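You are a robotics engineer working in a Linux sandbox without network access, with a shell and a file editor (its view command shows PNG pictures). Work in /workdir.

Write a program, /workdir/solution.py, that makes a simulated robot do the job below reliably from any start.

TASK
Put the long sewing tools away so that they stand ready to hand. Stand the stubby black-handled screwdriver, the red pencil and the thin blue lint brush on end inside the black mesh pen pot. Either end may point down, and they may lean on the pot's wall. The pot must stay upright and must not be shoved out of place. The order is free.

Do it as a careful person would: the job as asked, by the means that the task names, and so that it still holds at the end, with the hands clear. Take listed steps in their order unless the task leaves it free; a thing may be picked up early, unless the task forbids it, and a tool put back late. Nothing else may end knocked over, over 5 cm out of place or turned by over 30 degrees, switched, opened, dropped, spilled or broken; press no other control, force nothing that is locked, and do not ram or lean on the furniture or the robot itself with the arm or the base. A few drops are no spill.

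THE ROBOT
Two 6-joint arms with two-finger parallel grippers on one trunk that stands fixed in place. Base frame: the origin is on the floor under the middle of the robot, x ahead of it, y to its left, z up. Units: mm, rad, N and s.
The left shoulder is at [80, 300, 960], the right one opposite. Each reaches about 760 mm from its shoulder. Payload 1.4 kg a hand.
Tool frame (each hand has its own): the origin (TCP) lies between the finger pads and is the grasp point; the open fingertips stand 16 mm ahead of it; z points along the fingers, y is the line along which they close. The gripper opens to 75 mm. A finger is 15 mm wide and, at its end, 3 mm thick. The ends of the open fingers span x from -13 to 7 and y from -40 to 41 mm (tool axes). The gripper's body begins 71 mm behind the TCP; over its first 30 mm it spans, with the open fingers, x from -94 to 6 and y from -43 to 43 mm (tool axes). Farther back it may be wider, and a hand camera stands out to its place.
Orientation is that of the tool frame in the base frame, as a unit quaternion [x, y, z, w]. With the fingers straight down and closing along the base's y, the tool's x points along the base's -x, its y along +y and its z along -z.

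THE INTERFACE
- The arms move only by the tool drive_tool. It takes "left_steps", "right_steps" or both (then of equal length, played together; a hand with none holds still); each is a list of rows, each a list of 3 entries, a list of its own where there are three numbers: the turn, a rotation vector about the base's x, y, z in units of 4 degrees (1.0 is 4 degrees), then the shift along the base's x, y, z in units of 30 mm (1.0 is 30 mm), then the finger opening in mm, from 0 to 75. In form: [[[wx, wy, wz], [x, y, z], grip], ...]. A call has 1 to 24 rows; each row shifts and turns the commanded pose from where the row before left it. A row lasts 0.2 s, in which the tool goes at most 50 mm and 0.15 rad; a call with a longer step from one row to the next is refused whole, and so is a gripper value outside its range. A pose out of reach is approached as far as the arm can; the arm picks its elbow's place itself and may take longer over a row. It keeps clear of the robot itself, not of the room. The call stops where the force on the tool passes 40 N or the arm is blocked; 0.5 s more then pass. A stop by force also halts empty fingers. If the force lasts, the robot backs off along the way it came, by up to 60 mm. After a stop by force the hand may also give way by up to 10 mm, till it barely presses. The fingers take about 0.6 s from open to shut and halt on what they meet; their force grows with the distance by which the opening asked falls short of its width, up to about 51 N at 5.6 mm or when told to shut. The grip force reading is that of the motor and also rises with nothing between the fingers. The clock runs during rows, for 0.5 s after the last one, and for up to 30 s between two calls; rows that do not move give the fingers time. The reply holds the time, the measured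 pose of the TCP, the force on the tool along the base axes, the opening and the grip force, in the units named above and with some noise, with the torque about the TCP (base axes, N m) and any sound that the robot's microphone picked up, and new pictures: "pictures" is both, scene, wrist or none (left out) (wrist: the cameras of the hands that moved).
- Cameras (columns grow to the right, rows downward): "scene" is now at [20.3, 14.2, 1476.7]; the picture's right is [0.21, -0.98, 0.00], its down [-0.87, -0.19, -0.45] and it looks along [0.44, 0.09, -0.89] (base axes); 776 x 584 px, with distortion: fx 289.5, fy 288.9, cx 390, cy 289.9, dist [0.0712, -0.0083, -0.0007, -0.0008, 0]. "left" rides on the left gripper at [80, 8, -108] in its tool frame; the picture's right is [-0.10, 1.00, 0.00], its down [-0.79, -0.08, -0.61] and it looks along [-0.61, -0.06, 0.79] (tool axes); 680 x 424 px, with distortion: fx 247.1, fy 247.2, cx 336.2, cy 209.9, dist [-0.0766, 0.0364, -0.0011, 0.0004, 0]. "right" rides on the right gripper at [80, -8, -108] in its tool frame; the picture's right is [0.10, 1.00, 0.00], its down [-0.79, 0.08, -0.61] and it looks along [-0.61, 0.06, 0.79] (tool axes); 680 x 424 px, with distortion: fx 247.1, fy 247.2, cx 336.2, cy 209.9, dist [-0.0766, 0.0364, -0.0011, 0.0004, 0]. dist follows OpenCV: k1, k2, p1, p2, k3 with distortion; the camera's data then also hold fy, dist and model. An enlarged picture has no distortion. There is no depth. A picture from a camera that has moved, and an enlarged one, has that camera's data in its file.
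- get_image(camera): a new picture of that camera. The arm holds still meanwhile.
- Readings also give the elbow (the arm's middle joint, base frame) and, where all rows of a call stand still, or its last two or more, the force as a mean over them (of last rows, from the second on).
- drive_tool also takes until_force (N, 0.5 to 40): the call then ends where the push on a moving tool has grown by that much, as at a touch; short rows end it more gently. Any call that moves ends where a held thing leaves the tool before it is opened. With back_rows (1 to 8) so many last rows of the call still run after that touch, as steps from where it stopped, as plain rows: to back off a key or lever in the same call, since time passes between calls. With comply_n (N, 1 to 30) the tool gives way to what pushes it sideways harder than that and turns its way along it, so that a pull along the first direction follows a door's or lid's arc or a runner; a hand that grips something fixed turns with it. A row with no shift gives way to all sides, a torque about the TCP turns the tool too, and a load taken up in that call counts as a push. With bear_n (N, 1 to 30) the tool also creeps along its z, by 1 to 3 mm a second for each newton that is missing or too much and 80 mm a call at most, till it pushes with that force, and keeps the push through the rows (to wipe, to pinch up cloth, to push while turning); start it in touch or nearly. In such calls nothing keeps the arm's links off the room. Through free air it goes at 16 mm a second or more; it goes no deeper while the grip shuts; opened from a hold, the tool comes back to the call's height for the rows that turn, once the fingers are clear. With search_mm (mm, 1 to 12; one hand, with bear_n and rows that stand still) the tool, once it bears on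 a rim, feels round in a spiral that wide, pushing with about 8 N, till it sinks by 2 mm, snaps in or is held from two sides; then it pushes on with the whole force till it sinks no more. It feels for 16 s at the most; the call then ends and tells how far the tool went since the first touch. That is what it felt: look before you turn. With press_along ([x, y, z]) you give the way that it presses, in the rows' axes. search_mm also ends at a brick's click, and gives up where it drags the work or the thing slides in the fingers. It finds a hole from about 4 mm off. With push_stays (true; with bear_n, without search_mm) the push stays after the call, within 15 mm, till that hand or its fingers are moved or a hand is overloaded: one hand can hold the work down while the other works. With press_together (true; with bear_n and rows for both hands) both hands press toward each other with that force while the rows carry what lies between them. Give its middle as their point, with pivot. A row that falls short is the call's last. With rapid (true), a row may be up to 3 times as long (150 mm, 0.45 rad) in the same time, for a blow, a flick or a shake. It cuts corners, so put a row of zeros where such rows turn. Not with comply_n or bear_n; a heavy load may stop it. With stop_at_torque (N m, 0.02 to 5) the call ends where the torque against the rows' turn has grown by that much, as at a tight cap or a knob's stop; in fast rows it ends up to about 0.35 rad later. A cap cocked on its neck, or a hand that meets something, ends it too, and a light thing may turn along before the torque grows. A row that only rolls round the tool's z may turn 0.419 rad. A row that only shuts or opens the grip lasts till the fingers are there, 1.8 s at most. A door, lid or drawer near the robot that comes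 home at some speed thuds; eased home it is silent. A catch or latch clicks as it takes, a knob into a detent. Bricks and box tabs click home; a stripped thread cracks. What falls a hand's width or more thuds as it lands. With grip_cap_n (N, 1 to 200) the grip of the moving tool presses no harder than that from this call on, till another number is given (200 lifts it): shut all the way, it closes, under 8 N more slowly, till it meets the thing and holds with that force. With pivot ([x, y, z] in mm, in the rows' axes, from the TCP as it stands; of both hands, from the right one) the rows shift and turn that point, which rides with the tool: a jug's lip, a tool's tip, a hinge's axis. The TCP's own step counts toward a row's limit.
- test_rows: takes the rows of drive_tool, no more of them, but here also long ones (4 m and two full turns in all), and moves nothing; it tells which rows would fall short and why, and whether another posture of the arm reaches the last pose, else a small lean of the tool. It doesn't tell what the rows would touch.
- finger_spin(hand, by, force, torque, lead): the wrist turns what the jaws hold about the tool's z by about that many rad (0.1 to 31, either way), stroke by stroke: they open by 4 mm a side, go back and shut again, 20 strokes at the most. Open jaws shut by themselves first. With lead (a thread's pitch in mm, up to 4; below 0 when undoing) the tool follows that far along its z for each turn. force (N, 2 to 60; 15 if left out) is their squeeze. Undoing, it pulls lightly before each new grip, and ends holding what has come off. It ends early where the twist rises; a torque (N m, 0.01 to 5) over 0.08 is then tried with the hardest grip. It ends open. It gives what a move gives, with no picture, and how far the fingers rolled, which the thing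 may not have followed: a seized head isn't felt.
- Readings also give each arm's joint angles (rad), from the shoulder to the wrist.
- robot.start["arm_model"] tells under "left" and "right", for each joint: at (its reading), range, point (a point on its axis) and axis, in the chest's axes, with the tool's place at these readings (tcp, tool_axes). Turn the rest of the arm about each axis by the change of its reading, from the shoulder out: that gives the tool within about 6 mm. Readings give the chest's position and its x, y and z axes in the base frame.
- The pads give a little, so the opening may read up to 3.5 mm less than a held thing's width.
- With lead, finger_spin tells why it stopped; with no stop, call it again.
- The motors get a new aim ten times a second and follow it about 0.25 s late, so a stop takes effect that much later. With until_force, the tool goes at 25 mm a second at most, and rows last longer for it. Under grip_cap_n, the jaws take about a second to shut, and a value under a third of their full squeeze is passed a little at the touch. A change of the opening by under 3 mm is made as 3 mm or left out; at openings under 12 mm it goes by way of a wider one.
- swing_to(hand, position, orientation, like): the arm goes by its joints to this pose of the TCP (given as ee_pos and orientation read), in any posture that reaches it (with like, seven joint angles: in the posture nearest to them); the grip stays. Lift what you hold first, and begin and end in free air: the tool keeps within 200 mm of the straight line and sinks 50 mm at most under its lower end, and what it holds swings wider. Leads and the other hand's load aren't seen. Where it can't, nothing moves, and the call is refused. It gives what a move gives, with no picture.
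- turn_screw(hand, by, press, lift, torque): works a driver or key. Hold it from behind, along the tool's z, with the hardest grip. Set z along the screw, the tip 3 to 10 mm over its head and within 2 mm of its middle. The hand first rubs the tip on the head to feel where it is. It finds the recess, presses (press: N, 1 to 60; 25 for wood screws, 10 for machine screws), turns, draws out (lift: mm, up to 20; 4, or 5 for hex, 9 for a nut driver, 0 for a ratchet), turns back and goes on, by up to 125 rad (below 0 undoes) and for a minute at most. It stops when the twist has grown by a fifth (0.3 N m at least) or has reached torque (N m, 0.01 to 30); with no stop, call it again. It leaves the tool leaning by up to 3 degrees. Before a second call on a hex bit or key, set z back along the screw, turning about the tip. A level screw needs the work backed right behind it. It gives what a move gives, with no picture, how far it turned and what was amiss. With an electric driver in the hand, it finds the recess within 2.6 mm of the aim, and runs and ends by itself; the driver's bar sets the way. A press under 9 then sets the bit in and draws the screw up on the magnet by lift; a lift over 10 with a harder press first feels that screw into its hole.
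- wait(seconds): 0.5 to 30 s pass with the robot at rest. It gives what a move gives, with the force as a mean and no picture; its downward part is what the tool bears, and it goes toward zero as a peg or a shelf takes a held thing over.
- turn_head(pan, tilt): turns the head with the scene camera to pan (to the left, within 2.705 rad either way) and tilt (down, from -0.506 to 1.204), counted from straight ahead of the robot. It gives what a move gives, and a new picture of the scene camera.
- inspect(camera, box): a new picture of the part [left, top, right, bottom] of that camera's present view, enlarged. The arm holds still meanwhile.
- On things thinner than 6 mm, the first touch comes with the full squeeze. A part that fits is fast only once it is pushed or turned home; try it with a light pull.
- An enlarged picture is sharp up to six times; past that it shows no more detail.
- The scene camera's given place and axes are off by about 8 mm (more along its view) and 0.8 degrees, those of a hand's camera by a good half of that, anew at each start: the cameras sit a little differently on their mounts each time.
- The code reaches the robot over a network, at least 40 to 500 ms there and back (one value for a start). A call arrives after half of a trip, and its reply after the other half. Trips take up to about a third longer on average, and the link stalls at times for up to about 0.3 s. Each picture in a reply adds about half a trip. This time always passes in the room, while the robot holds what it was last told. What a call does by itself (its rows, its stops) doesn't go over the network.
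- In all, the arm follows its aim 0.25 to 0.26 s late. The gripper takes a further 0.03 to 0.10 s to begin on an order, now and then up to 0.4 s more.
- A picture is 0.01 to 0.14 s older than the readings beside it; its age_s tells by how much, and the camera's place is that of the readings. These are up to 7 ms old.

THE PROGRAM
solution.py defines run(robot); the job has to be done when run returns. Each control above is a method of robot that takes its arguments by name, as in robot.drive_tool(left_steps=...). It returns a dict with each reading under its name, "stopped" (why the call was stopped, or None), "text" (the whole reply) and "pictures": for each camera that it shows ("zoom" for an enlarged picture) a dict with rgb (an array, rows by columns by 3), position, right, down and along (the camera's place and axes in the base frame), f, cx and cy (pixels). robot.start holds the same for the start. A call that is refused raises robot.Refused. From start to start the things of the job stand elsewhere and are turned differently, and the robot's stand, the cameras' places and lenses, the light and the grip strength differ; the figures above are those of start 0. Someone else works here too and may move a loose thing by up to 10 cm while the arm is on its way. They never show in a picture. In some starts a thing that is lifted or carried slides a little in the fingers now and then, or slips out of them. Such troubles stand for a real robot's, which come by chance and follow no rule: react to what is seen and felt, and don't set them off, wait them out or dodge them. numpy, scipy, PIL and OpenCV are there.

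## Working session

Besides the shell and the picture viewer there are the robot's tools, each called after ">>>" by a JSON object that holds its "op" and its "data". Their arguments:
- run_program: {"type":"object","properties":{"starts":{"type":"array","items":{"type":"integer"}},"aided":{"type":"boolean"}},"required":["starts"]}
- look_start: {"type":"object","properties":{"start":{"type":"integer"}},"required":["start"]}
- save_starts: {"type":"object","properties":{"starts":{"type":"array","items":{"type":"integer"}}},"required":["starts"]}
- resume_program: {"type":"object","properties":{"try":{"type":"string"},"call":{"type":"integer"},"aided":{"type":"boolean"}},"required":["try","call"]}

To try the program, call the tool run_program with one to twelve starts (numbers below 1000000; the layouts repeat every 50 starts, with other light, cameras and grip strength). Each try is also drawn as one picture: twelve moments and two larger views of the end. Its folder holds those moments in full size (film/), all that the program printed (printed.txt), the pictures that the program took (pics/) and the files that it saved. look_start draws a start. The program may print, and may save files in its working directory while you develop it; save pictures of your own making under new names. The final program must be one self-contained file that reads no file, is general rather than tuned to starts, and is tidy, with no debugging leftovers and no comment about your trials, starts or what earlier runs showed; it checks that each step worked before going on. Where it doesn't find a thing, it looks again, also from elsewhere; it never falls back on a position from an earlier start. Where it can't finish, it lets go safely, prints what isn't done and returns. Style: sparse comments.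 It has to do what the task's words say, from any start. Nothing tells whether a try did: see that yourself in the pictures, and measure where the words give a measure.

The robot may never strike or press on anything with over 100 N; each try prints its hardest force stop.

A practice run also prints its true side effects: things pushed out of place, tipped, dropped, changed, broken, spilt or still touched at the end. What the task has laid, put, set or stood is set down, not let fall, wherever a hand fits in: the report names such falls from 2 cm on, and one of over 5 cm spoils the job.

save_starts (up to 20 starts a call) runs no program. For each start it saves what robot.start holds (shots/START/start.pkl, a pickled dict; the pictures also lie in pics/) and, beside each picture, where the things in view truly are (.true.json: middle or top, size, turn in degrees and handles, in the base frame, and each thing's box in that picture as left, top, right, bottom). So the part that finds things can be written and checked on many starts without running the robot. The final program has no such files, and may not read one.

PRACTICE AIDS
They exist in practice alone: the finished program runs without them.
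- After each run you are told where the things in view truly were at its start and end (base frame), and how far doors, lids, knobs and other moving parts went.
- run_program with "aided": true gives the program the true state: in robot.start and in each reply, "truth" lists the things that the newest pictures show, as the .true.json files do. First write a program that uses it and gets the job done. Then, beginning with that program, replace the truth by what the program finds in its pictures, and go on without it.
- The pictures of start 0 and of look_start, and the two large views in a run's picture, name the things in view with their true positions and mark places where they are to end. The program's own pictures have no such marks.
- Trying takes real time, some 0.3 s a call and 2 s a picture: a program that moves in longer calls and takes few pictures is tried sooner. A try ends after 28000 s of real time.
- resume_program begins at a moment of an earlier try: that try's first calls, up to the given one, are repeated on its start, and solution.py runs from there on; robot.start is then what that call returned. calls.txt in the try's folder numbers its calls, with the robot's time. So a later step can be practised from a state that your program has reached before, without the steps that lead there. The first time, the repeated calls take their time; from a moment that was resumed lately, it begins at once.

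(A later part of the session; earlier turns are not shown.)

```bash
cd /workdir && cat dev/calls.py | head -40; python3 dev/calls.py runs/052_start305 2>&1 | sed -n 78,112p | cut -c1-220; tail -25 runs/052_start305/trace.txt | cut -c1-200
```

```text
import pickle,sys,numpy as np
np.set_printoptions(precision=2,suppress=True,linewidth=200)
L=pickle.load(open(f'/workdir/runs/{sys.argv[1]}/log.pkl','rb'))['calls'];a,b=int(sys.argv[2]),int(sys.argv[3])
for n,name,k,r in L:
    if a<=n<=b:
        s=[x for x in('left','right') if x+'_steps' in k]
        if not s: print(n,name,k);continue
        s=s[0];rows=k[s+'_steps']
        print(n,s[0],len(rows),'d',np.round(np.sum([x[1] for x in rows],0)*30,1),'r',np.round(np.sum([x[0] for x in rows],0)*4,1),'t',r['t'],'p',r[s+'_ee_pos'],'F',r[s+'_ft_force'],'w',r[s+'_width'],'q',r[s+'_joint angles'],'STOP' if r['stopped'] else '')
[301] picked [45.4 -0.  35.1] -155 plan [46.5  0.  35.6] offset [12.  -1.5] w 5.70
[304] find_pot v72 [460.7  69.  780. ] 0.55
[305] side v73 [-7.5  9.  16.5] [ 1.9 -0.9] 0.71
[306] side v74 [-0.7 -1.4  0.4] [ 1.8 -0.9] 0.75
[306] entry yaw -52 slant 65 + 0 lean 0 spot [-12. -12.   4.] end [123.6   0.   70.8] room 0.69
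[310] find_pot v75 [460.8  69.  780. ] 0.55
[310] carried v75 score 58.60 turn [-2.  -2.4  4.5] tip moved [10.9  1.8 10.4] ERR 
[310] entry yaw -52 slant 63 + 0 lean 0 spot [-8. -8.  4.] end [120.7  11.6  75.6] room 0.70
[314] find_pot v77 [460.8  69.  780. ] 0.52
[314] carried v77 score 57.34 turn [ 0.   0.1 -0. ] tip moved [ 0.3 -0.5  0.7] ERR 
[314] entry yaw -52 slant 63 + 0 lean 0 spot [-8. -8.  4.] end [120.8  11.5  75.5] room 0.69
[314] line_up bias [  1.2   1.5 -10.4] w 5.70
[330] lower False at [452.3  61.6 787.5] off [-0.7 -0.1] to 789.56 tips 916.79 F 1.50
[332] lower False at [451.2  64.7 774.9] off [-2.7  2.4] to 775.56 tips 904.26 F 1.90
[333] grip 44.00 -> 43.70
[338] grip 0.00 -> 0.00
[340] find_pot v80 [463.1  74.3 780. ] 0.32
[341] find_pot v81 [462.9  74.1 780. ] 0.56
[342] side v82 [ -3.  -29.2  17.9] [-5.8  3.8] 0.67
[343] side v83 [-0.4  1.3  0.5] [-5.4  3.8] 0.71
[344] side v84 [-7.5  9.5 16.5] [ 1.9 -1. ] 0.70
[345] side v85 [-0.3 -0.6  0.1] [ 1.8 -1. ] 0.71
[345] standing [81, 83, 85] screwdriver score 23.85 [12.9 20.5 50. ] lean 12 [8, -1, 17] ERR 
[345] standing [81, 83, 85] lint brush score 56.08 [13.2 -6.6 55.3] lean 30 [12, 3, 41] ERR 
[345] standing [81, 83, 85] pencil score 124.53 [-25.2 -18.9  89.1] lean 8 [7, 58, 60] ERR 
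```

>>> {"op": "run_program", "data": {"starts": [402,415,428,433,446,457,461,470,486,494]}}

```text
start 402: the program ran to its end; ended at 674 s after 367 calls; force stops 0; side effects: none; picture: runs/053_start402/film.png
truly, at the start (base frame, mm): stubby screwdriver middle [497.0, -67.0, 796.0], turned -67.0 degrees; pen pot middle [639.0, 21.0, 829.0], turned -15.0 degrees; pencil middle [640.0, 196.0, 784.0], turned -100.0 degrees; lint brush middle [628.0, -268.0, 784.0], turned -98.0 degrees; marking chalk middle [774.0, 311.0, 783.0], turned -70.0 degrees; marking chalk middle [771.0, 239.0, 783.0], turned -20.0 degrees; calico swatch middle [774.0, -183.0, 780.0], its own corners [[707.0, -131.0, 781.0], [711.0, -230.0, 780.0], [840.0, -232.0, 780.0], [835.0, -134.0, 781.0]], 100% lying open; cotton swatch middle [783.0, 97.0, 780.0], its own corners [[729.0, 162.0, 780.0], [711.0, 65.0, 782.0], [836.0, 34.0, 780.0], [854.0, 131.0, 780.0]], 100% lying open
truly, at the end (base frame, mm): stubby screwdriver middle [645.0, 37.0, 832.0], turned 82.0 degrees; pen pot middle [639.0, 23.0, 829.0], turned -15.0 degrees; pencil middle [636.0, 38.0, 855.0], turned -84.0 degrees; lint brush middle [639.0, -1.0, 841.0], turned 32.0 degrees
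truly, parts that move: front machine threader grip turns from 0 (shut) to 10 (open) degrees: -0 at the start, -0 to -0 on the way, -0 at the end; front machine tension dial turns from 0 (shut) to 200 (open) degrees: 80 at the start, 80 to 80 on the way, 80 at the end; front machine presser foot slides from 0 (shut) to 9 (open) mm: -0 at the start, -0 to -0 on the way, -0 at the end; tweezers leg turns from 0 (shut) to 3 (open) degrees: -0 at the start, -0 to -0 on the way, -0 at the end; front machine stitch dial turns from 0 (shut) to 180 (open) degrees: 0 at the start, 0 to 0 on the way, 0 at the end; front machine stitch length dial turns from 0 (shut) to 120 (open) degrees: 40 at the start, 40 to 40 on the way, 40 at the end; front machine bobbin cover slides from 0 (shut) to 32 (open) mm: 0 at the start, 0 to 0 on the way, 0 at the end; front machine needle threader slides from 0 (shut) to 34 (open) mm: -0 at the start, -0 to -0 on the way, -0 at the end
Trying again: the screwdriver is not where it was
Trying again: the pencil may have been moved
Trying again: the pencil is not in the fingers
All three tools stand in the pot.

start 415: the program ran to its end; ended at 723 s after 359 calls; force stops 0; side effects: none; picture: runs/053_start415/film.png
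truly, at the start (base frame, mm): stubby screwdriver middle [514.0, -191.0, 796.0], turned -82.0 degrees; pen pot middle [458.0, 15.0, 829.0], turned -72.0 degrees; pencil middle [635.0, 152.0, 784.0], turned 96.0 degrees; lint brush middle [582.0, -32.0, 784.0], turned 34.0 degrees; marking chalk middle [724.0, 311.0, 783.0], turned -70.0 degrees; marking chalk middle [721.0, 239.0, 783.0], turned -20.0 degrees; calico swatch middle [724.0, -183.0, 780.0], its own corners [[657.0, -131.0, 781.0], [661.0, -230.0, 780.0], [790.0, -232.0, 780.0], [785.0, -134.0, 781.0]], 100% lying open; cotton swatch middle [733.0, 97.0, 780.0], its own corners [[679.0, 162.0, 780.0], [661.0, 65.0, 782.0], [786.0, 34.0, 780.0], [804.0, 131.0, 780.0]], 100% lying open; denim swatch middle [723.0, -44.0, 781.0], its own corners [[671.0, 22.0, 781.0], [650.0, -74.0, 781.0], [774.0, -107.0, 781.0], [795.0, -11.0, 781.0]], 100% lying open
truly, at the end (base frame, mm): stubby screwdriver middle [462.0, 28.0, 831.0], turned 79.0 degrees; pen pot middle [458.0, 16.0, 829.0], turned -71.0 degrees; pencil middle [436.0, 14.0, 858.0], turned 142.0 degrees; lint brush middle [453.0, 17.0, 835.0], turned -114.0 degrees
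truly, parts that move: front machine tension dial turns from 0 (shut) to 200 (open) degrees: 80 at the start, 80 to 80 on the way, 80 at the end; front machine bobbin cover slides from 0 (shut) to 32 (open) mm: 0 at the start, 0 to 0 on the way, 0 at the end; front machine presser foot slides from 0 (shut) to 9 (open) mm: -0 at the start, -0 to -0 on the way, -0 at the end; front machine stitch dial turns from 0 (shut) to 180 (open) degrees: 0 at the start, 0 to 0 on the way, 0 at the end; front machine stitch length dial turns from 0 (shut) to 120 (open) degrees: 40 at the start, 40 to 40 on the way, 40 at the end; tweezers leg turns from 0 (shut) to 3 (open) degrees: -0 at the start, -0 to -0 on the way, -0 at the end; front machine threader grip turns from 0 (shut) to 10 (open) degrees: -0 at the start, -0 to -0 on the way, -0 at the end; front machine needle threader slides from 0 (shut) to 34 (open) mm: -0 at the start, -0 to -0 on the way, -0 at the end
Trying again: the screwdriver is not in the fingers
Trying again: the screwdriver is not in the fingers
Trying again: the screwdriver may have been moved
Trying again: the lint brush may have been moved
All three tools stand in the pot.

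start 428: the program ran to its end; ended at 389 s after 276 calls; force stops 0; side effects: none; picture: runs/053_start428/film.png
truly, at the start (base frame, mm): stubby screwdriver middle [425.0, -271.0, 796.0], turned -141.0 degrees; pen pot middle [394.0, -50.0, 829.0], turned 169.0 degrees; pencil middle [442.0, 164.0, 784.0], turned 90.0 degrees; lint brush middle [572.0, -338.0, 784.0], turned -123.0 degrees; marking chalk middle [674.0, 261.0, 783.0], turned -70.0 degrees; calico swatch middle [674.0, -233.0, 780.0], its own corners [[607.0, -181.0, 781.0], [611.0, -280.0, 780.0], [740.0, -282.0, 780.0], [735.0, -184.0, 781.0]], 100% lying open; marking chalk middle [671.0, 189.0, 783.0], turned -20.0 degrees; denim swatch middle [673.0, -94.0, 781.0], its own corners [[621.0, -28.0, 781.0], [600.0, -124.0, 781.0], [724.0, -157.0, 781.0], [745.0, -61.0, 781.0]], 100% lying open; cotton swatch middle [683.0, 47.0, 780.0], its own corners [[629.0, 112.0, 780.0], [611.0, 15.0, 782.0], [736.0, -16.0, 780.0], [754.0, 81.0, 780.0]], 100% lying open; empty parts tray middle [790.0, 220.0, 789.0], turned -90.0 degrees
truly, at the end (base frame, mm): stubby screwdriver middle [406.0, -42.0, 831.0], turned 28.0 degrees; pen pot middle [396.0, -52.0, 829.0], turned 169.0 degrees; pencil middle [374.0, -60.0, 860.0], turned -110.0 degrees; lint brush middle [401.0, -55.0, 835.0], turned -117.0 degrees; front machine tension dial middle [808.0, -562.0, 1073.0], turned to 80.0 degrees (shut 0.0, open 200.0)
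truly, parts that move: front machine tension dial turns from 0 (shut) to 200 (open) degrees: 80 at the start, 80 to 80 on the way, 80 at the end; front machine bobbin cover slides from 0 (shut) to 32 (open) mm: 0 at the start, 0 to 0 on the way, 0 at the end; front machine presser foot slides from 0 (shut) to 9 (open) mm: -0 at the start, -0 to -0 on the way, -0 at the end; tweezers leg turns from 0 (shut) to 3 (open) degrees: -0 at the start, -0 to -0 on the way, -0 at the end; front machine stitch dial turns from 0 (shut) to 180 (open) degrees: 0 at the start, 0 to 0 on the way, 0 at the end; front machine stitch length dial turns from 0 (shut) to 120 (open) degrees: 40 at the start, 40 to 40 on the way, 40 at the end; front machine reverse lever slides from 0 (shut) to 13 (open) mm: -0 at the start, -0 to -0 on the way, -0 at the end; front machine bobbin winder slides from 0 (shut) to 10 (open) mm: 0 at the start, 0 to 0 on the way, 0 at the end
All three tools stand in the pot.

start 433: the program ran to its end; ended at 471 s after 271 calls; force stops 0; side effects: none; picture: runs/053_start433/film.png
truly, at the start (base frame, mm): stubby screwdriver middle [468.0, -168.0, 796.0], turned 128.0 degrees; pen pot middle [457.0, 72.0, 829.0], turned 47.0 degrees; pencil middle [499.0, 254.0, 784.0], turned 132.0 degrees; lint brush middle [551.0, -56.0, 784.0], turned 88.0 degrees; marking chalk middle [674.0, 311.0, 783.0], turned -70.0 degrees; marking chalk middle [671.0, 239.0, 783.0], turned -20.0 degrees; calico swatch middle [674.0, -183.0, 780.0], its own corners [[607.0, -131.0, 781.0], [611.0, -230.0, 780.0], [740.0, -232.0, 780.0], [735.0, -134.0, 781.0]], 100% lying open; cotton swatch middle [683.0, 97.0, 780.0], its own corners [[629.0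, 162.0, 780.0], [611.0, 65.0, 782.0], [736.0, 34.0, 780.0], [754.0, 131.0, 780.0]], 100% lying open; denim swatch middle [673.0, -44.0, 781.0], its own corners [[621.0, 22.0, 781.0], [600.0, -74.0, 781.0], [724.0, -107.0, 781.0], [745.0, -11.0, 781.0]], 100% lying open; empty parts tray middle [790.0, 270.0, 789.0], turned -90.0 degrees; front machine bobbin cover middle [796.0, -452.0, 861.0], slid to 0.0 (shut 0.0, open 32.0); front machine threader grip middle [826.0, -428.0, 917.0], turned to -0.0 degrees (shut 0.0, open 10.0)
truly, at the end (base frame, mm): stubby screwdriver middle [459.0, 91.0, 832.0], turned 86.0 degrees; pen pot middle [459.0, 76.0, 829.0], turned 47.0 degrees; pencil middle [445.0, 79.0, 857.0], turned 160.0 degrees; lint brush middle [459.0, 56.0, 843.0], turned -95.0 degrees; front machine take-up lever middle [791.0, -469.0, 1047.0], slid to 0.0 (shut 0.0, open 46.0); front machine tension dial middle [808.0, -512.0, 1073.0], turned to 80.0 degrees (shut 0.0, open 200.0); front machine stitch dial middle [746.0, -658.0, 1010.0], turned to 0.0 degrees (shut 0.0, open 180.0); marking chalk middle [674.0, 311.0, 783.0], turned -70.0 degrees
truly, parts that move: front machine bobbin cover slides from 0 (shut) to 32 (open) mm: 0 at the start, 0 to 0 on the way, 0 at the end; front machine threader grip turns from 0 (shut) to 10 (open) degrees: -0 at the start, -0 to -0 on the way, -0 at the end; front machine take-up lever slides from 0 (shut) to 46 (open) mm: 0 at the start, 0 to 0 on the way, 0 at the end; front machine tension dial turns from 0 (shut) to 200 (open) degrees: 80 at the start, 80 to 80 on the way, 80 at the end; front machine stitch dial turns from 0 (shut) to 180 (open) degrees: 0 at the start, 0 to 0 on the way, 0 at the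 end; front machine needle bar slides from 0 (shut) to 32 (open) mm: 0 at the start, 0 to 0 on the way, 0 at the end; front machine presser foot slides from 0 (shut) to 9 (open) mm: -0 at the start, -0 to -0 on the way, -0 at the end; tweezers leg turns from 0 (shut) to 3 (open) degrees: -0 at the start, -0 to -0 on the way, -0 at the end
Trying again: the screwdriver may have been moved
All three tools stand in the pot.

start 446: the program ran to its end; ended at 507 s after 326 calls; force stops 0; side effects: none; picture: runs/053_start446/film.png
truly, at the start (base frame, mm): stubby screwdriver middle [438.0, -54.0, 796.0], turned -172.0 degrees; pen pot middle [431.0, 44.0, 829.0], turned -67.0 degrees; pencil middle [453.0, 183.0, 784.0], turned 128.0 degrees; lint brush middle [560.0, -287.0, 784.0], turned -71.0 degrees; marking chalk middle [724.0, 311.0, 783.0], turned -70.0 degrees; marking chalk middle [721.0, 239.0, 783.0], turned -20.0 degrees; calico swatch middle [724.0, -183.0, 780.0], its own corners [[657.0, -131.0, 781.0], [661.0, -230.0, 780.0], [790.0, -232.0, 780.0], [785.0, -134.0, 781.0]], 100% lying open; cotton swatch middle [733.0, 97.0, 780.0], its own corners [[679.0, 162.0, 780.0], [661.0, 65.0, 782.0], [786.0, 34.0, 780.0], [804.0, 131.0, 780.0]], 100% lying open; denim swatch middle [723.0, -44.0, 781.0], its own corners [[671.0, 22.0, 781.0], [650.0, -74.0, 781.0], [774.0, -107.0, 781.0], [795.0, -11.0, 781.0]], 100% lying open
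truly, at the end (base frame, mm): stubby screwdriver middle [432.0, 66.0, 832.0], turned 93.0 degrees; pen pot middle [431.0, 48.0, 829.0], turned -66.0 degrees; pencil middle [421.0, 68.0, 860.0], turned 92.0 degrees; lint brush middle [435.0, 47.0, 834.0], turned -108.0 degrees
truly, parts that move: front machine threader grip turns from 0 (shut) to 10 (open) degrees: -0 at the start, -0 to -0 on the way, -0 at the end; front machine needle bar slides from 0 (shut) to 32 (open) mm: 0 at the start, 0 to 0 on the way, 0 at the end; front machine presser foot slides from 0 (shut) to 9 (open) mm: -0 at the start, -0 to -0 on the way, -0 at the end; tweezers leg turns from 0 (shut) to 3 (open) degrees: -0 at the start, -0 to -0 on the way, -0 at the end
Trying again: the screwdriver is not in the fingers
Trying again: the pencil is not in the fingers
All three tools stand in the pot.

start 457: the program ran to its end; ended at 476 s after 294 calls; force stops 0; side effects: none; picture: runs/053_start457/film.png
truly, at the start (base frame, mm): stubby screwdriver middle [505.0, -228.0, 796.0], turned 34.0 degrees; pen pot middle [462.0, -2.0, 829.0], turned -152.0 degrees; pencil middle [485.0, 261.0, 784.0], turned -90.0 degrees; lint brush middle [600.0, -188.0, 784.0], turned -117.0 degrees; marking chalk middle [724.0, 311.0, 783.0], turned -70.0 degrees; marking chalk middle [721.0, 239.0, 783.0], turned -20.0 degrees; calico swatch middle [724.0, -183.0, 780.0], its own corners [[657.0, -131.0, 781.0], [661.0, -230.0, 780.0], [790.0, -232.0, 780.0], [785.0, -134.0, 781.0]], 100% lying open; cotton swatch middle [733.0, 97.0, 780.0], its own corners [[679.0, 162.0, 780.0], [661.0, 65.0, 782.0], [786.0, 34.0, 780.0], [804.0, 131.0, 780.0]], 100% lying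 open; denim swatch middle [723.0, -44.0, 781.0], its own corners [[671.0, 22.0, 781.0], [650.0, -74.0, 781.0], [774.0, -107.0, 781.0], [795.0, -11.0, 781.0]], 100% lying open
truly, at the end (base frame, mm): stubby screwdriver middle [470.0, 13.0, 832.0], turned 24.0 degrees; pen pot middle [462.0, -1.0, 829.0], turned -151.0 degrees; pencil middle [459.0, 7.0, 860.0], turned -74.0 degrees; lint brush middle [458.0, 3.0, 834.0], turned -127.0 degrees
truly, parts that move: front machine bobbin cover slides from 0 (shut) to 32 (open) mm: 0 at the start, 0 to 0 on the way, 0 at the end; front machine presser foot slides from 0 (shut) to 9 (open) mm: -0 at the start, -0 to -0 on the way, -0 at the end; tweezers leg turns from 0 (shut) to 3 (open) degrees: -0 at the start, -0 to -0 on the way, -0 at the end
Trying again: the screwdriver is not where it was
All three tools stand in the pot.

start 461: the program ran to its end; ended at 525 s after 336 calls; force stops 0; side effects: none; picture: runs/053_start461/film.png
truly, at the start (base frame, mm): stubby screwdriver middle [603.0, -177.0, 796.0], turned 47.0 degrees; pen pot middle [620.0, -67.0, 829.0], turned -106.0 degrees; pencil middle [503.0, 39.0, 784.0], turned 21.0 degrees; lint brush middle [512.0, -203.0, 784.0], turned 87.0 degrees; marking chalk middle [774.0, 261.0, 783.0], turned -70.0 degrees; calico swatch middle [774.0, -233.0, 780.0], its own corners [[707.0, -181.0, 781.0], [711.0, -280.0, 780.0], [840.0, -282.0, 780.0], [835.0, -184.0, 781.0]], 100% lying open; marking chalk middle [771.0, 189.0, 783.0], turned -20.0 degrees; denim swatch middle [773.0, -94.0, 781.0], its own corners [[721.0, -28.0, 781.0], [700.0, -124.0, 781.0], [824.0, -157.0, 781.0], [845.0, -61.0, 781.0]], 100%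 lying open
truly, at the end (base frame, mm): stubby screwdriver middle [624.0, -51.0, 832.0], turned 82.0 degrees; pen pot middle [622.0, -66.0, 829.0], turned -102.0 degrees; pencil middle [602.0, -65.0, 857.0], turned -45.0 degrees; lint brush middle [617.0, -63.0, 835.0], turned -101.0 degrees
truly, parts that move: front machine bobbin cover slides from 0 (shut) to 32 (open) mm: 0 at the start, 0 to 0 on the way, 0 at the end; front machine threader grip turns from 0 (shut) to 10 (open) degrees: -0 at the start, -0 to -0 on the way, -0 at the end; front machine needle bar slides from 0 (shut) to 32 (open) mm: 0 at the start, 0 to 0 on the way, 0 at the end
Trying again: the screwdriver may have been moved
Trying again: the screwdriver is not in the fingers
All three tools stand in the pot.

start 470: the program ran to its end; ended at 720 s after 401 calls; force stops 0; side effects: none; picture: runs/053_start470/film.png
truly, at the start (base frame, mm): stubby screwdriver middle [454.0, -129.0, 796.0], turned 98.0 degrees; pen pot middle [490.0, 110.0, 829.0], turned 159.0 degrees; pencil middle [555.0, 269.0, 784.0], turned -127.0 degrees; lint brush middle [600.0, -116.0, 784.0], turned 123.0 degrees; marking chalk middle [724.0, 311.0, 783.0], turned -70.0 degrees; marking chalk middle [721.0, 239.0, 783.0], turned -20.0 degrees; calico swatch middle [724.0, -183.0, 780.0], its own corners [[657.0, -131.0, 781.0], [661.0, -230.0, 780.0], [790.0, -232.0, 780.0], [785.0, -134.0, 781.0]], 100% lying open; cotton swatch middle [733.0, 97.0, 780.0], its own corners [[679.0, 162.0, 780.0], [661.0, 65.0, 782.0], [786.0, 34.0, 780.0], [804.0, 131.0, 780.0]], 100% lying open; denim swatch middle [723.0, -44.0, 781.0], its own corners [[671.0, 22.0, 781.0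], [650.0, -74.0, 781.0], [774.0, -107.0, 781.0], [795.0, -11.0, 781.0]], 100% lying open
truly, at the end (base frame, mm): stubby screwdriver middle [504.0, 113.0, 830.0], turned 9.0 degrees; pen pot middle [490.0, 112.0, 829.0], turned 159.0 degrees; pencil middle [476.0, 126.0, 857.0], turned 100.0 degrees; lint brush middle [502.0, 103.0, 840.0], turned -101.0 degrees
truly, parts that move: front machine tension dial turns from 0 (shut) to 200 (open) degrees: 80 at the start, 80 to 80 on the way, 80 at the end; front machine bobbin cover slides from 0 (shut) to 32 (open) mm: 0 at the start, 0 to 0 on the way, 0 at the end; front machine threader grip turns from 0 (shut) to 10 (open) degrees: -0 at the start, -0 to -0 on the way, -0 at the end; front machine needle bar slides from 0 (shut) to 32 (open) mm: 0 at the start, 0 to 0 on the way, 0 at the end; tweezers leg turns from 0 (shut) to 3 (open) degrees: -0 at the start, -0 to -0 on the way, -0 at the end; front machine presser foot slides from 0 (shut) to 9 (open) mm: -0 at the start, -0 to -0 on the way, -0 at the end; front machine stitch dial turns from 0 (shut) to 180 (open) degrees: 0 at the start, 0 to 0 on the way, 0 at the end; front machine stitch length dial turns from 0 (shut) to 120 (open) degrees: 40 at the start, 40 to 40 on the way, 40 at the end
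Trying again: the screwdriver is not in the fingers
All three tools stand in the pot.

start 486: the program ran to its end; ended at 546 s after 331 calls; force stops 0; side effects: none; picture: runs/053_start486/film.png
truly, at the start (base frame, mm): stubby screwdriver middle [465.0, -111.0, 796.0], turned 50.0 degrees; pen pot middle [490.0, 8.0, 829.0], turned -102.0 degrees; pencil middle [523.0, 131.0, 784.0], turned 168.0 degrees; lint brush middle [630.0, -121.0, 784.0], turned 104.0 degrees; marking chalk middle [721.0, 289.0, 783.0], turned -20.0 degrees; marking chalk middle [724.0, 361.0, 783.0], turned -70.0 degrees; calico swatch middle [724.0, -133.0, 780.0], its own corners [[657.0, -81.0, 781.0], [661.0, -180.0, 780.0], [790.0, -182.0, 780.0], [785.0, -84.0, 781.0]], 100% lying open; cotton swatch middle [733.0, 147.0, 780.0], its own corners [[679.0, 212.0, 780.0], [661.0, 115.0, 782.0], [786.0, 84.0, 780.0], [804.0, 181.0, 780.0]], 100% lying open; denim swatch middle [723.0, 6.0, 781.0], its own corners [[671.0, 72.0, 781.0], [650.0, -24.0, 781.0], [774.0, -57.0, 781.0], [795.0, 39.0, 781.0]], 100% lying open
truly, at the end (base frame, mm): stubby screwdriver middle [491.0, 25.0, 832.0], turned 70.0 degrees; pen pot middle [490.0, 8.0, 829.0], turned -102.0 degrees; pencil middle [486.0, 24.0, 856.0], turned 86.0 degrees; lint brush middle [499.0, 7.0, 835.0], turned -101.0 degrees; front machine stitch dial middle [796.0, -608.0, 1010.0], turned to 0.0 degrees (shut 0.0, open 180.0); front machine tension dial middle [858.0, -462.0, 1073.0], turned to 80.0 degrees (shut 0.0, open 200.0)
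truly, parts that move: front machine stitch dial turns from 0 (shut) to 180 (open) degrees: 0 at the start, 0 to 0 on the way, 0 at the end; front machine tension dial turns from 0 (shut) to 200 (open) degrees: 80 at the start, 80 to 80 on the way, 80 at the end; front machine bobbin cover slides from 0 (shut) to 32 (open) mm: 0 at the start, 0 to 0 on the way, 0 at the end; front machine reverse lever slides from 0 (shut) to 13 (open) mm: -0 at the start, -0 to -0 on the way, -0 at the end; tweezers leg turns from 0 (shut) to 3 (open) degrees: -0 at the start, -0 to -0 on the way, -0 at the end; front machine stitch length dial turns from 0 (shut) to 120 (open) degrees: 40 at the start, 40 to 40 on the way, 40 at the end; front machine threader grip turns from 0 (shut) to 10 (open) degrees: -0 at the start, -0 to -0 on the way, -0 at the end; front machine needle bar slides from 0 (shut) to 32 (open) mm: 0 at the start, 0 to 0 on the way, 0 at the end
All three tools stand in the pot.

start 494: the program ran to its end; ended at 309 s after 238 calls; force stops 0; side effects: none; picture: runs/053_start494/film.png
truly, at the start (base frame, mm): stubby screwdriver middle [378.0, -153.0, 796.0], turned 70.0 degrees; pen pot middle [546.0, 42.0, 829.0], turned -164.0 degrees; pencil middle [465.0, 160.0, 784.0], turned 179.0 degrees; lint brush middle [509.0, -220.0, 784.0], turned -98.0 degrees; marking chalk middle [671.0, 289.0, 783.0], turned -20.0 degrees; marking chalk middle [674.0, 361.0, 783.0], turned -70.0 degrees; calico swatch middle [674.0, -133.0, 780.0], its own corners [[607.0, -81.0, 781.0], [611.0, -180.0, 780.0], [740.0, -182.0, 780.0], [735.0, -84.0, 781.0]], 100% lying open; cotton swatch middle [683.0, 147.0, 780.0], its own corners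 [[629.0, 212.0, 780.0], [611.0, 115.0, 782.0], [736.0, 84.0, 780.0], [754.0, 181.0, 780.0]], 100% lying open; empty parts tray middle [790.0, 320.0, 789.0], turned -90.0 degrees; front machine bobbin cover middle [796.0, -402.0, 861.0], slid to 0.0 (shut 0.0, open 32.0); bobbin middle [797.0, -400.0, 853.0], turned -90.0 degrees; denim swatch middle [673.0, 6.0, 781.0], its own corners [[621.0, 72.0, 781.0], [600.0, -24.0, 781.0], [724.0, -57.0, 781.0], [745.0, 39.0, 781.0]], 100% lying open; front machine threader grip middle [826.0, -378.0, 917.0], turned to -0.0 degrees (shut 0.0, open 10.0); front machine needle bar middle [830.0, -400.0, 930.0], slid to 0.0 (shut 0.0, open 32.0); front machine needle clamp screw middle [830.0, -414.0, 910.0], turned to 0.0 degrees (shut 0.0, open 180.0)
truly, at the end (base frame, mm): stubby screwdriver middle [550.0, 56.0, 831.0], turned 74.0 degrees; pen pot middle [546.0, 46.0, 829.0], turned -162.0 degrees; pencil middle [526.0, 59.0, 860.0], turned 99.0 degrees; lint brush middle [539.0, 45.0, 836.0], turned -76.0 degrees; front machine tension dial middle [808.0, -462.0, 1073.0], turned to 80.0 degrees (shut 0.0, open 200.0); front machine stitch dial middle [746.0, -608.0, 1010.0], turned to 0.0 degrees (shut 0.0, open 180.0); front machine bobbin winder middle [806.0, -578.0, 1076.0], slid to 0.0 (shut 0.0, open 10.0); front machine stitch length dial middle [746.0, -608.0, 944.0], turned to 40.0 degrees (shut 0.0, open 120.0); marking chalk middle [674.0, 361.0, 783.0], turned -70.0 degrees; marking chalk middle [671.0, 289.0, 783.0], turned -20.0 degrees
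truly, parts that move: front machine bobbin cover slides from 0 (shut) to 32 (open) mm: 0 at the start, 0 to 0 on the way, 0 at the end; front machine threader grip turns from 0 (shut) to 10 (open) degrees: -0 at the start, -0 to -0 on the way, -0 at the end; front machine needle bar slides from 0 (shut) to 32 (open) mm: 0 at the start, 0 to 0 on the way, 0 at the end; front machine needle clamp screw turns from 0 (shut) to 180 (open) degrees: 0 at the start, 0 to 0 on the way, 0 at the end; front machine tension dial turns from 0 (shut) to 200 (open) degrees: 80 at the start, 80 to 80 on the way, 80 at the end; front machine stitch dial turns from 0 (shut) to 180 (open) degrees: 0 at the start, 0 to 0 on the way, 0 at the end; front machine stitch length dial turns from 0 (shut) to 120 (open) degrees: 40 at the start, 40 to 40 on the way, 40 at the end; front machine bobbin winder slides from 0 (shut) to 10 (open) mm: 0 at the start, 0 to 0 on the way, 0 at the end
All three tools stand in the pot.
```

```bash
cd /workdir && ls runs/053_start402 runs/053_start402/film && python3 - <<'E'
from PIL import Image
print(Image.open('runs/053_start402/film.png').size)
import numpy as np
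D={402:((639,21),(639,23),(645,37,832),(636,38,855),(639,-1,841)),
415:((458,15),(458,16),(462,28,831),(436,14,858),(453,17,835)),
428:((394,-50),(396,-52),(406,-42,831),(374,-60,860),(401,-55,835)),
433:((457,72),(459,76),(459,91,832),(445,79,857),(459,56,843)),
446:((431,44),(431,48),(432,66,832),(421,68,860),(435,47,834)),
457:((462,-2),(462,-1),(470,13,832),(459,7,860),(458,3,834)),
461:((620,-67),(622,-66),(624,-51,832),(602,-65,857),(617,-63,835)),
470:((490,110),(490,112),(504,113,830),(476,126,857),(502,103,840)),
486:((490,8),(490,8),(491,25,832),(486,24,856),(499,7,835)),
494:((546,42),(546,46),(550,56,831),(526,59,860),(539,45,836))}
for k,(a,b,*t) in D.items():
    print(k,'pot moved %.1f'%np.hypot(a[0]-b[0],a[1]-b[1]),[(round(np.hypot(x[0]-b[0],x[1]-b[1])),x[2]) for x in t])
E
for s in 402 415 428 433 446 457 461 470 486 494; do echo "== $s"; cat runs/053_start$s/printed.txt; cmp runs/053_start$s/solution.py solution.py 2>&1; done
```

```text
runs/053_start402:
calls.txt
film
film.png
pics
printed.txt
solution.py

runs/053_start402/film:
00_0s.png
01_23s.png
02_55s.png
03_86s.png
04_113s.png
05_140s.png
06_205s.png
07_276s.png
08_345s.png
09_437s.png
10_552s.png
11_674s.png
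(1280, 1000)
402 pot moved 2.0 [(15, 832), (15, 855), (24, 841)]
415 pot moved 1.0 [(13, 831), (22, 858), (5, 835)]
428 pot moved 2.8 [(14, 831), (23, 860), (6, 835)]
433 pot moved 4.5 [(15, 832), (14, 857), (20, 843)]
446 pot moved 4.0 [(18, 832), (22, 860), (4, 834)]
457 pot moved 1.0 [(16, 832), (9, 860), (6, 834)]
461 pot moved 2.2 [(15, 832), (20, 857), (6, 835)]
470 pot moved 2.0 [(14, 830), (20, 857), (15, 840)]
486 pot moved 0.0 [(17, 832), (16, 856), (9, 835)]
494 pot moved 4.0 [(11, 831), (24, 860), (7, 836)]
== 402
Trying again: the screwdriver is not where it was
Trying again: the pencil may have been moved
Trying again: the pencil is not in the fingers
All three tools stand in the pot.
== 415
Trying again: the screwdriver is not in the fingers
Trying again: the screwdriver is not in the fingers
Trying again: the screwdriver may have been moved
Trying again: the lint brush may have been moved
All three tools stand in the pot.
== 428
All three tools stand in the pot.
== 433
Trying again: the screwdriver may have been moved
All three tools stand in the pot.
== 446
Trying again: the screwdriver is not in the fingers
Trying again: the pencil is not in the fingers
All three tools stand in the pot.
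== 457
Trying again: the screwdriver is not where it was
All three tools stand in the pot.
== 461
Trying again: the screwdriver may have been moved
Trying again: the screwdriver is not in the fingers
All three tools stand in the pot.
== 470
Trying again: the screwdriver is not in the fingers
All three tools stand in the pot.
== 486
All three tools stand in the pot.
== 494
All three tools stand in the pot.
```

View /workdir/runs/053_start415/film.png

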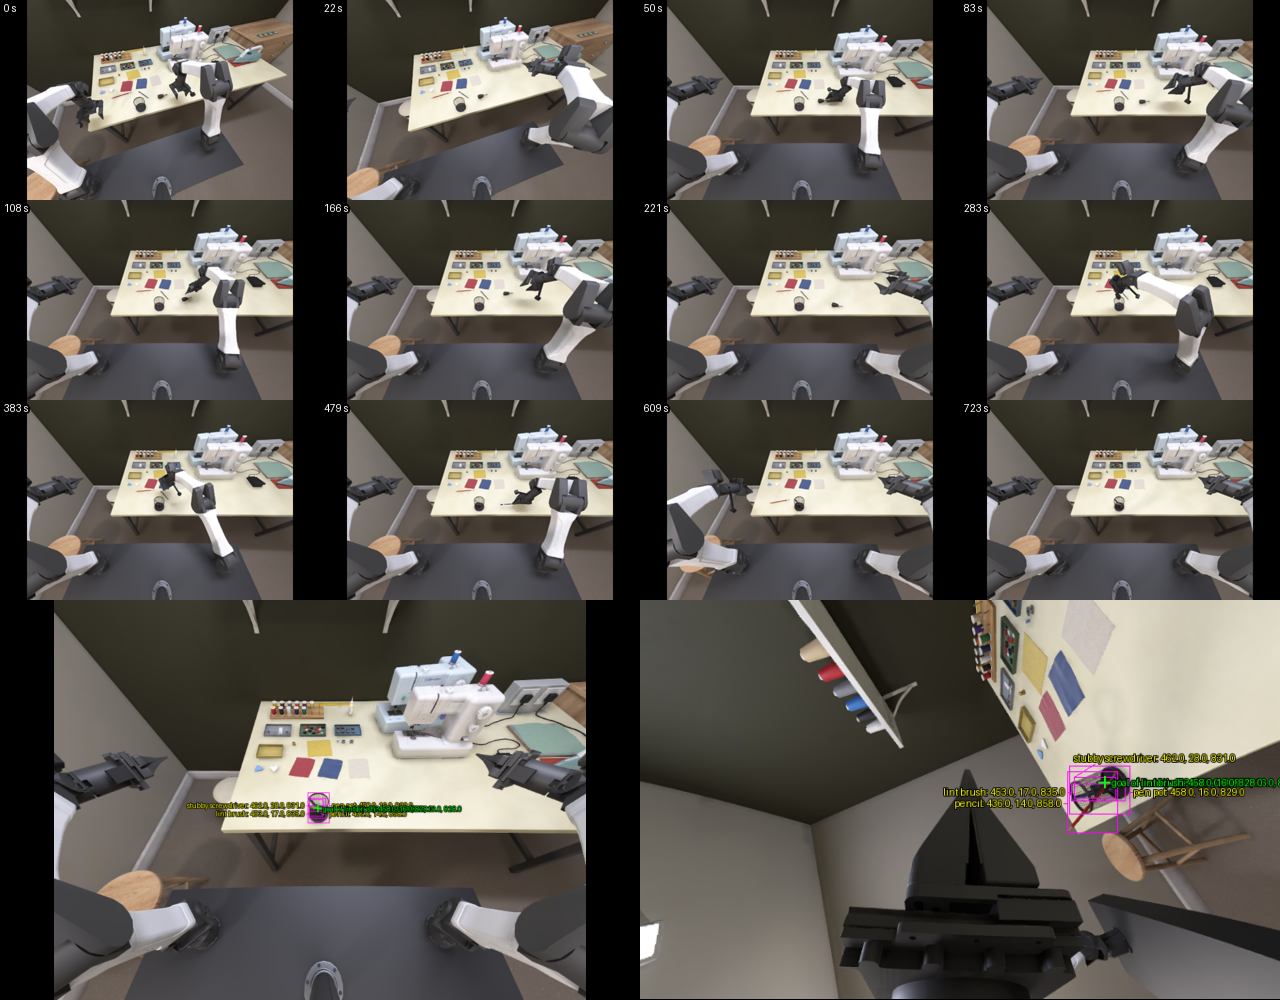

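```bash
cd /workdir && head -c 1500 runs/053_start415/calls.txt; echo; for s in 402 415 428 433 446 457 461 470 486 494; do echo "== $s"; grep -n -i -E "left the|leaves|slip|thud|fell|lost|sound|stopp" runs/053_start$s/calls.txt | cut -c1-260; done
```

```text
1 5.6 s drive_tool
2 6.7 s drive_tool
3 10.9 s drive_tool
4 16.6 s drive_tool
5 17.7 s drive_tool
6 21.7 s drive_tool
7 23.3 s turn_head
8 24.0 s inspect
9 24.6 s inspect
10 37.7 s drive_tool
11 41.6 s drive_tool
12 42.0 s get_image
13 44.0 s drive_tool
14 45.3 s drive_tool
15 46.4 s drive_tool
16 47.5 s drive_tool
17 48.5 s drive_tool
18 49.6 s drive_tool
19 50.7 s drive_tool
20 51.8 s drive_tool
21 52.8 s drive_tool
22 53.9 s drive_tool
23 54.3 s get_image
24 57.0 s drive_tool
25 59.8 s drive_tool
26 65.6 s drive_tool
27 69.8 s drive_tool
28 70.1 s inspect
29 70.8 s inspect
30 83.0 s drive_tool
31 86.8 s drive_tool
32 87.2 s get_image
33 89.3 s drive_tool
34 90.5 s drive_tool
35 91.6 s drive_tool
36 92.7 s drive_tool
37 93.8 s drive_tool
38 94.8 s drive_tool
39 95.9 s drive_tool
40 96.9 s drive_tool
41 98.0 s drive_tool
42 99.1 s drive_tool
43 99.5 s get_image
44 102.7 s drive_tool
45 105.0 s drive_tool
46 108.3 s drive_tool
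47 114.2 s drive_tool
48 117.1 s drive_tool
49 117.5 s inspect
50 118.1 s inspect
51 136.9 s drive_tool
52 137.3 s get_image
53 142.4 s drive_tool
54 145.9 s drive_tool
55 146.2 s inspect
56 146.9 s inspect
57 166.4 s drive_tool
58 170.2 s drive_tool
59 170.6 s get_image
60 172.6 s drive_tool
61 173.9 s drive_tool
62 175.1 s drive_tool
63 176.1 s drive_tool
64 177.2 s drive_tool
65 178.3 s drive_tool
66 179.4 s drive_tool
67 180.4 s drive_tool
68 181.5 s drive_tool
69 182.6 s drive_tool
70 182.9 s get_image
71 186.1 s drive_tool
72 188.4 s drive_tool
73
== 402
== 415
== 428
== 433
== 446
== 457
== 461
== 470
== 486
== 494
```

```bash
cd /workdir && ls runs/053_start415/pics | tail -12 && python3 - <<'E'
import json,glob,numpy as np
from PIL import Image,ImageDraw
P={402:(639,23),415:(458,16),428:(396,-52),433:(459,76),446:(431,48),457:(462,-1),461:(622,-66),470:(490,112),486:(490,8),494:(546,46)}
W=Image.new('RGB',(5*300,2*300))
for i,(s,p) in enumerate(P.items()):
    fs=sorted(glob.glob(f'runs/053_start{s}/pics/*.png'))
    f=fs[-1]
    im=Image.open(f).convert('RGB')
    im.thumbnail((300,300))
    W.paste(im,(i%5*300,i//5*300));ImageDraw.Draw(W).text((i%5*300+3,i//5*300+285),f'{s} {f.split("/")[-1]}',fill='yellow')
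W.save('pics/final_ends.png')
E
```

```text
397_zoom.json
397_zoom.png
398_zoom.json
398_zoom.png
399_zoom.json
399_zoom.png
400_zoom.json
400_zoom.png
401_zoom.json
401_zoom.png
402_zoom.json
402_zoom.png
```

View /workdir/pics/final_ends.png

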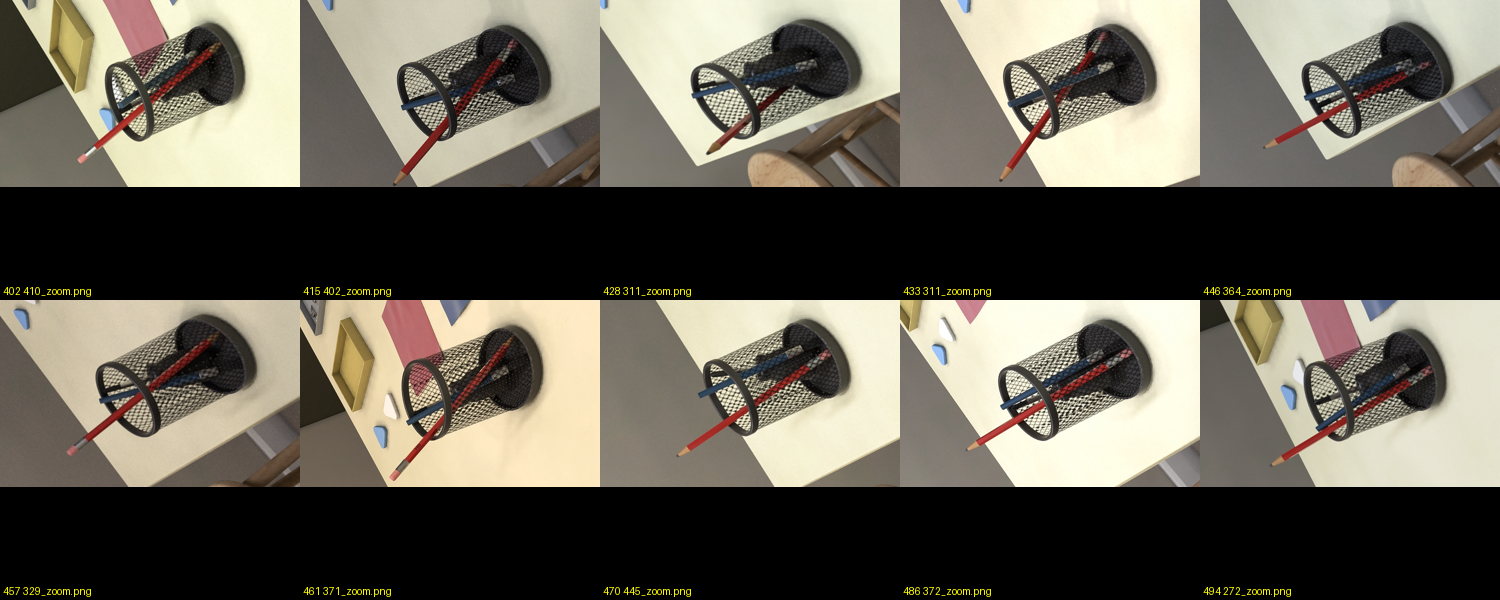

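```bash
cd /workdir && grep -n -B12 -A6 "not in the fingers" solution.py | cut -c1-130 | head -120; grep -n -i -E "start [0-9]|trial|debug|truth|open\(|pickle|TODO" solution.py
```

```text
992-        grips = itertools.repeat(self.grip) if grips is None else grips
993-        steps = [(step, grip) for a, b, grip in zip([self.command] + poses, poses, grips)
994-                 for step in a.steps_to(b, 40, 0.14)]
995-        for first in range(0, len(steps), 24):
996-            part = [(self.command, None)] + steps[first:first + 24]
997-            rows = [[(rotvec(b.R @ a.R.T) / (4 * DEG)).tolist(), ((b.p - a.p) / 30).tolist(), float(grip)]
998-                    for (a, _), (b, grip) in zip(part, part[1:])]
999-            reply = self.robot.drive_tool(**{f"{self.side}_steps": rows}, grip_cap_n=GRIP_FORCE)
1000-            self._read(reply)
1001-            self.command = self.pose if reply["stopped"] else part[-1][0]
1002-            if self.tool and not self.is_holding():
1003-                name, self.tool = self.tool.name, None
1004:                raise Setback(f"the {name} is not in the fingers")
1005-            if reply["stopped"]:
1006-                raise Setback(reply["stopped"])
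1007-
1008-    def set_grip(self, opening):
1009-        self.grip = opening
1010-        self.follow([self.command] * 2)
```

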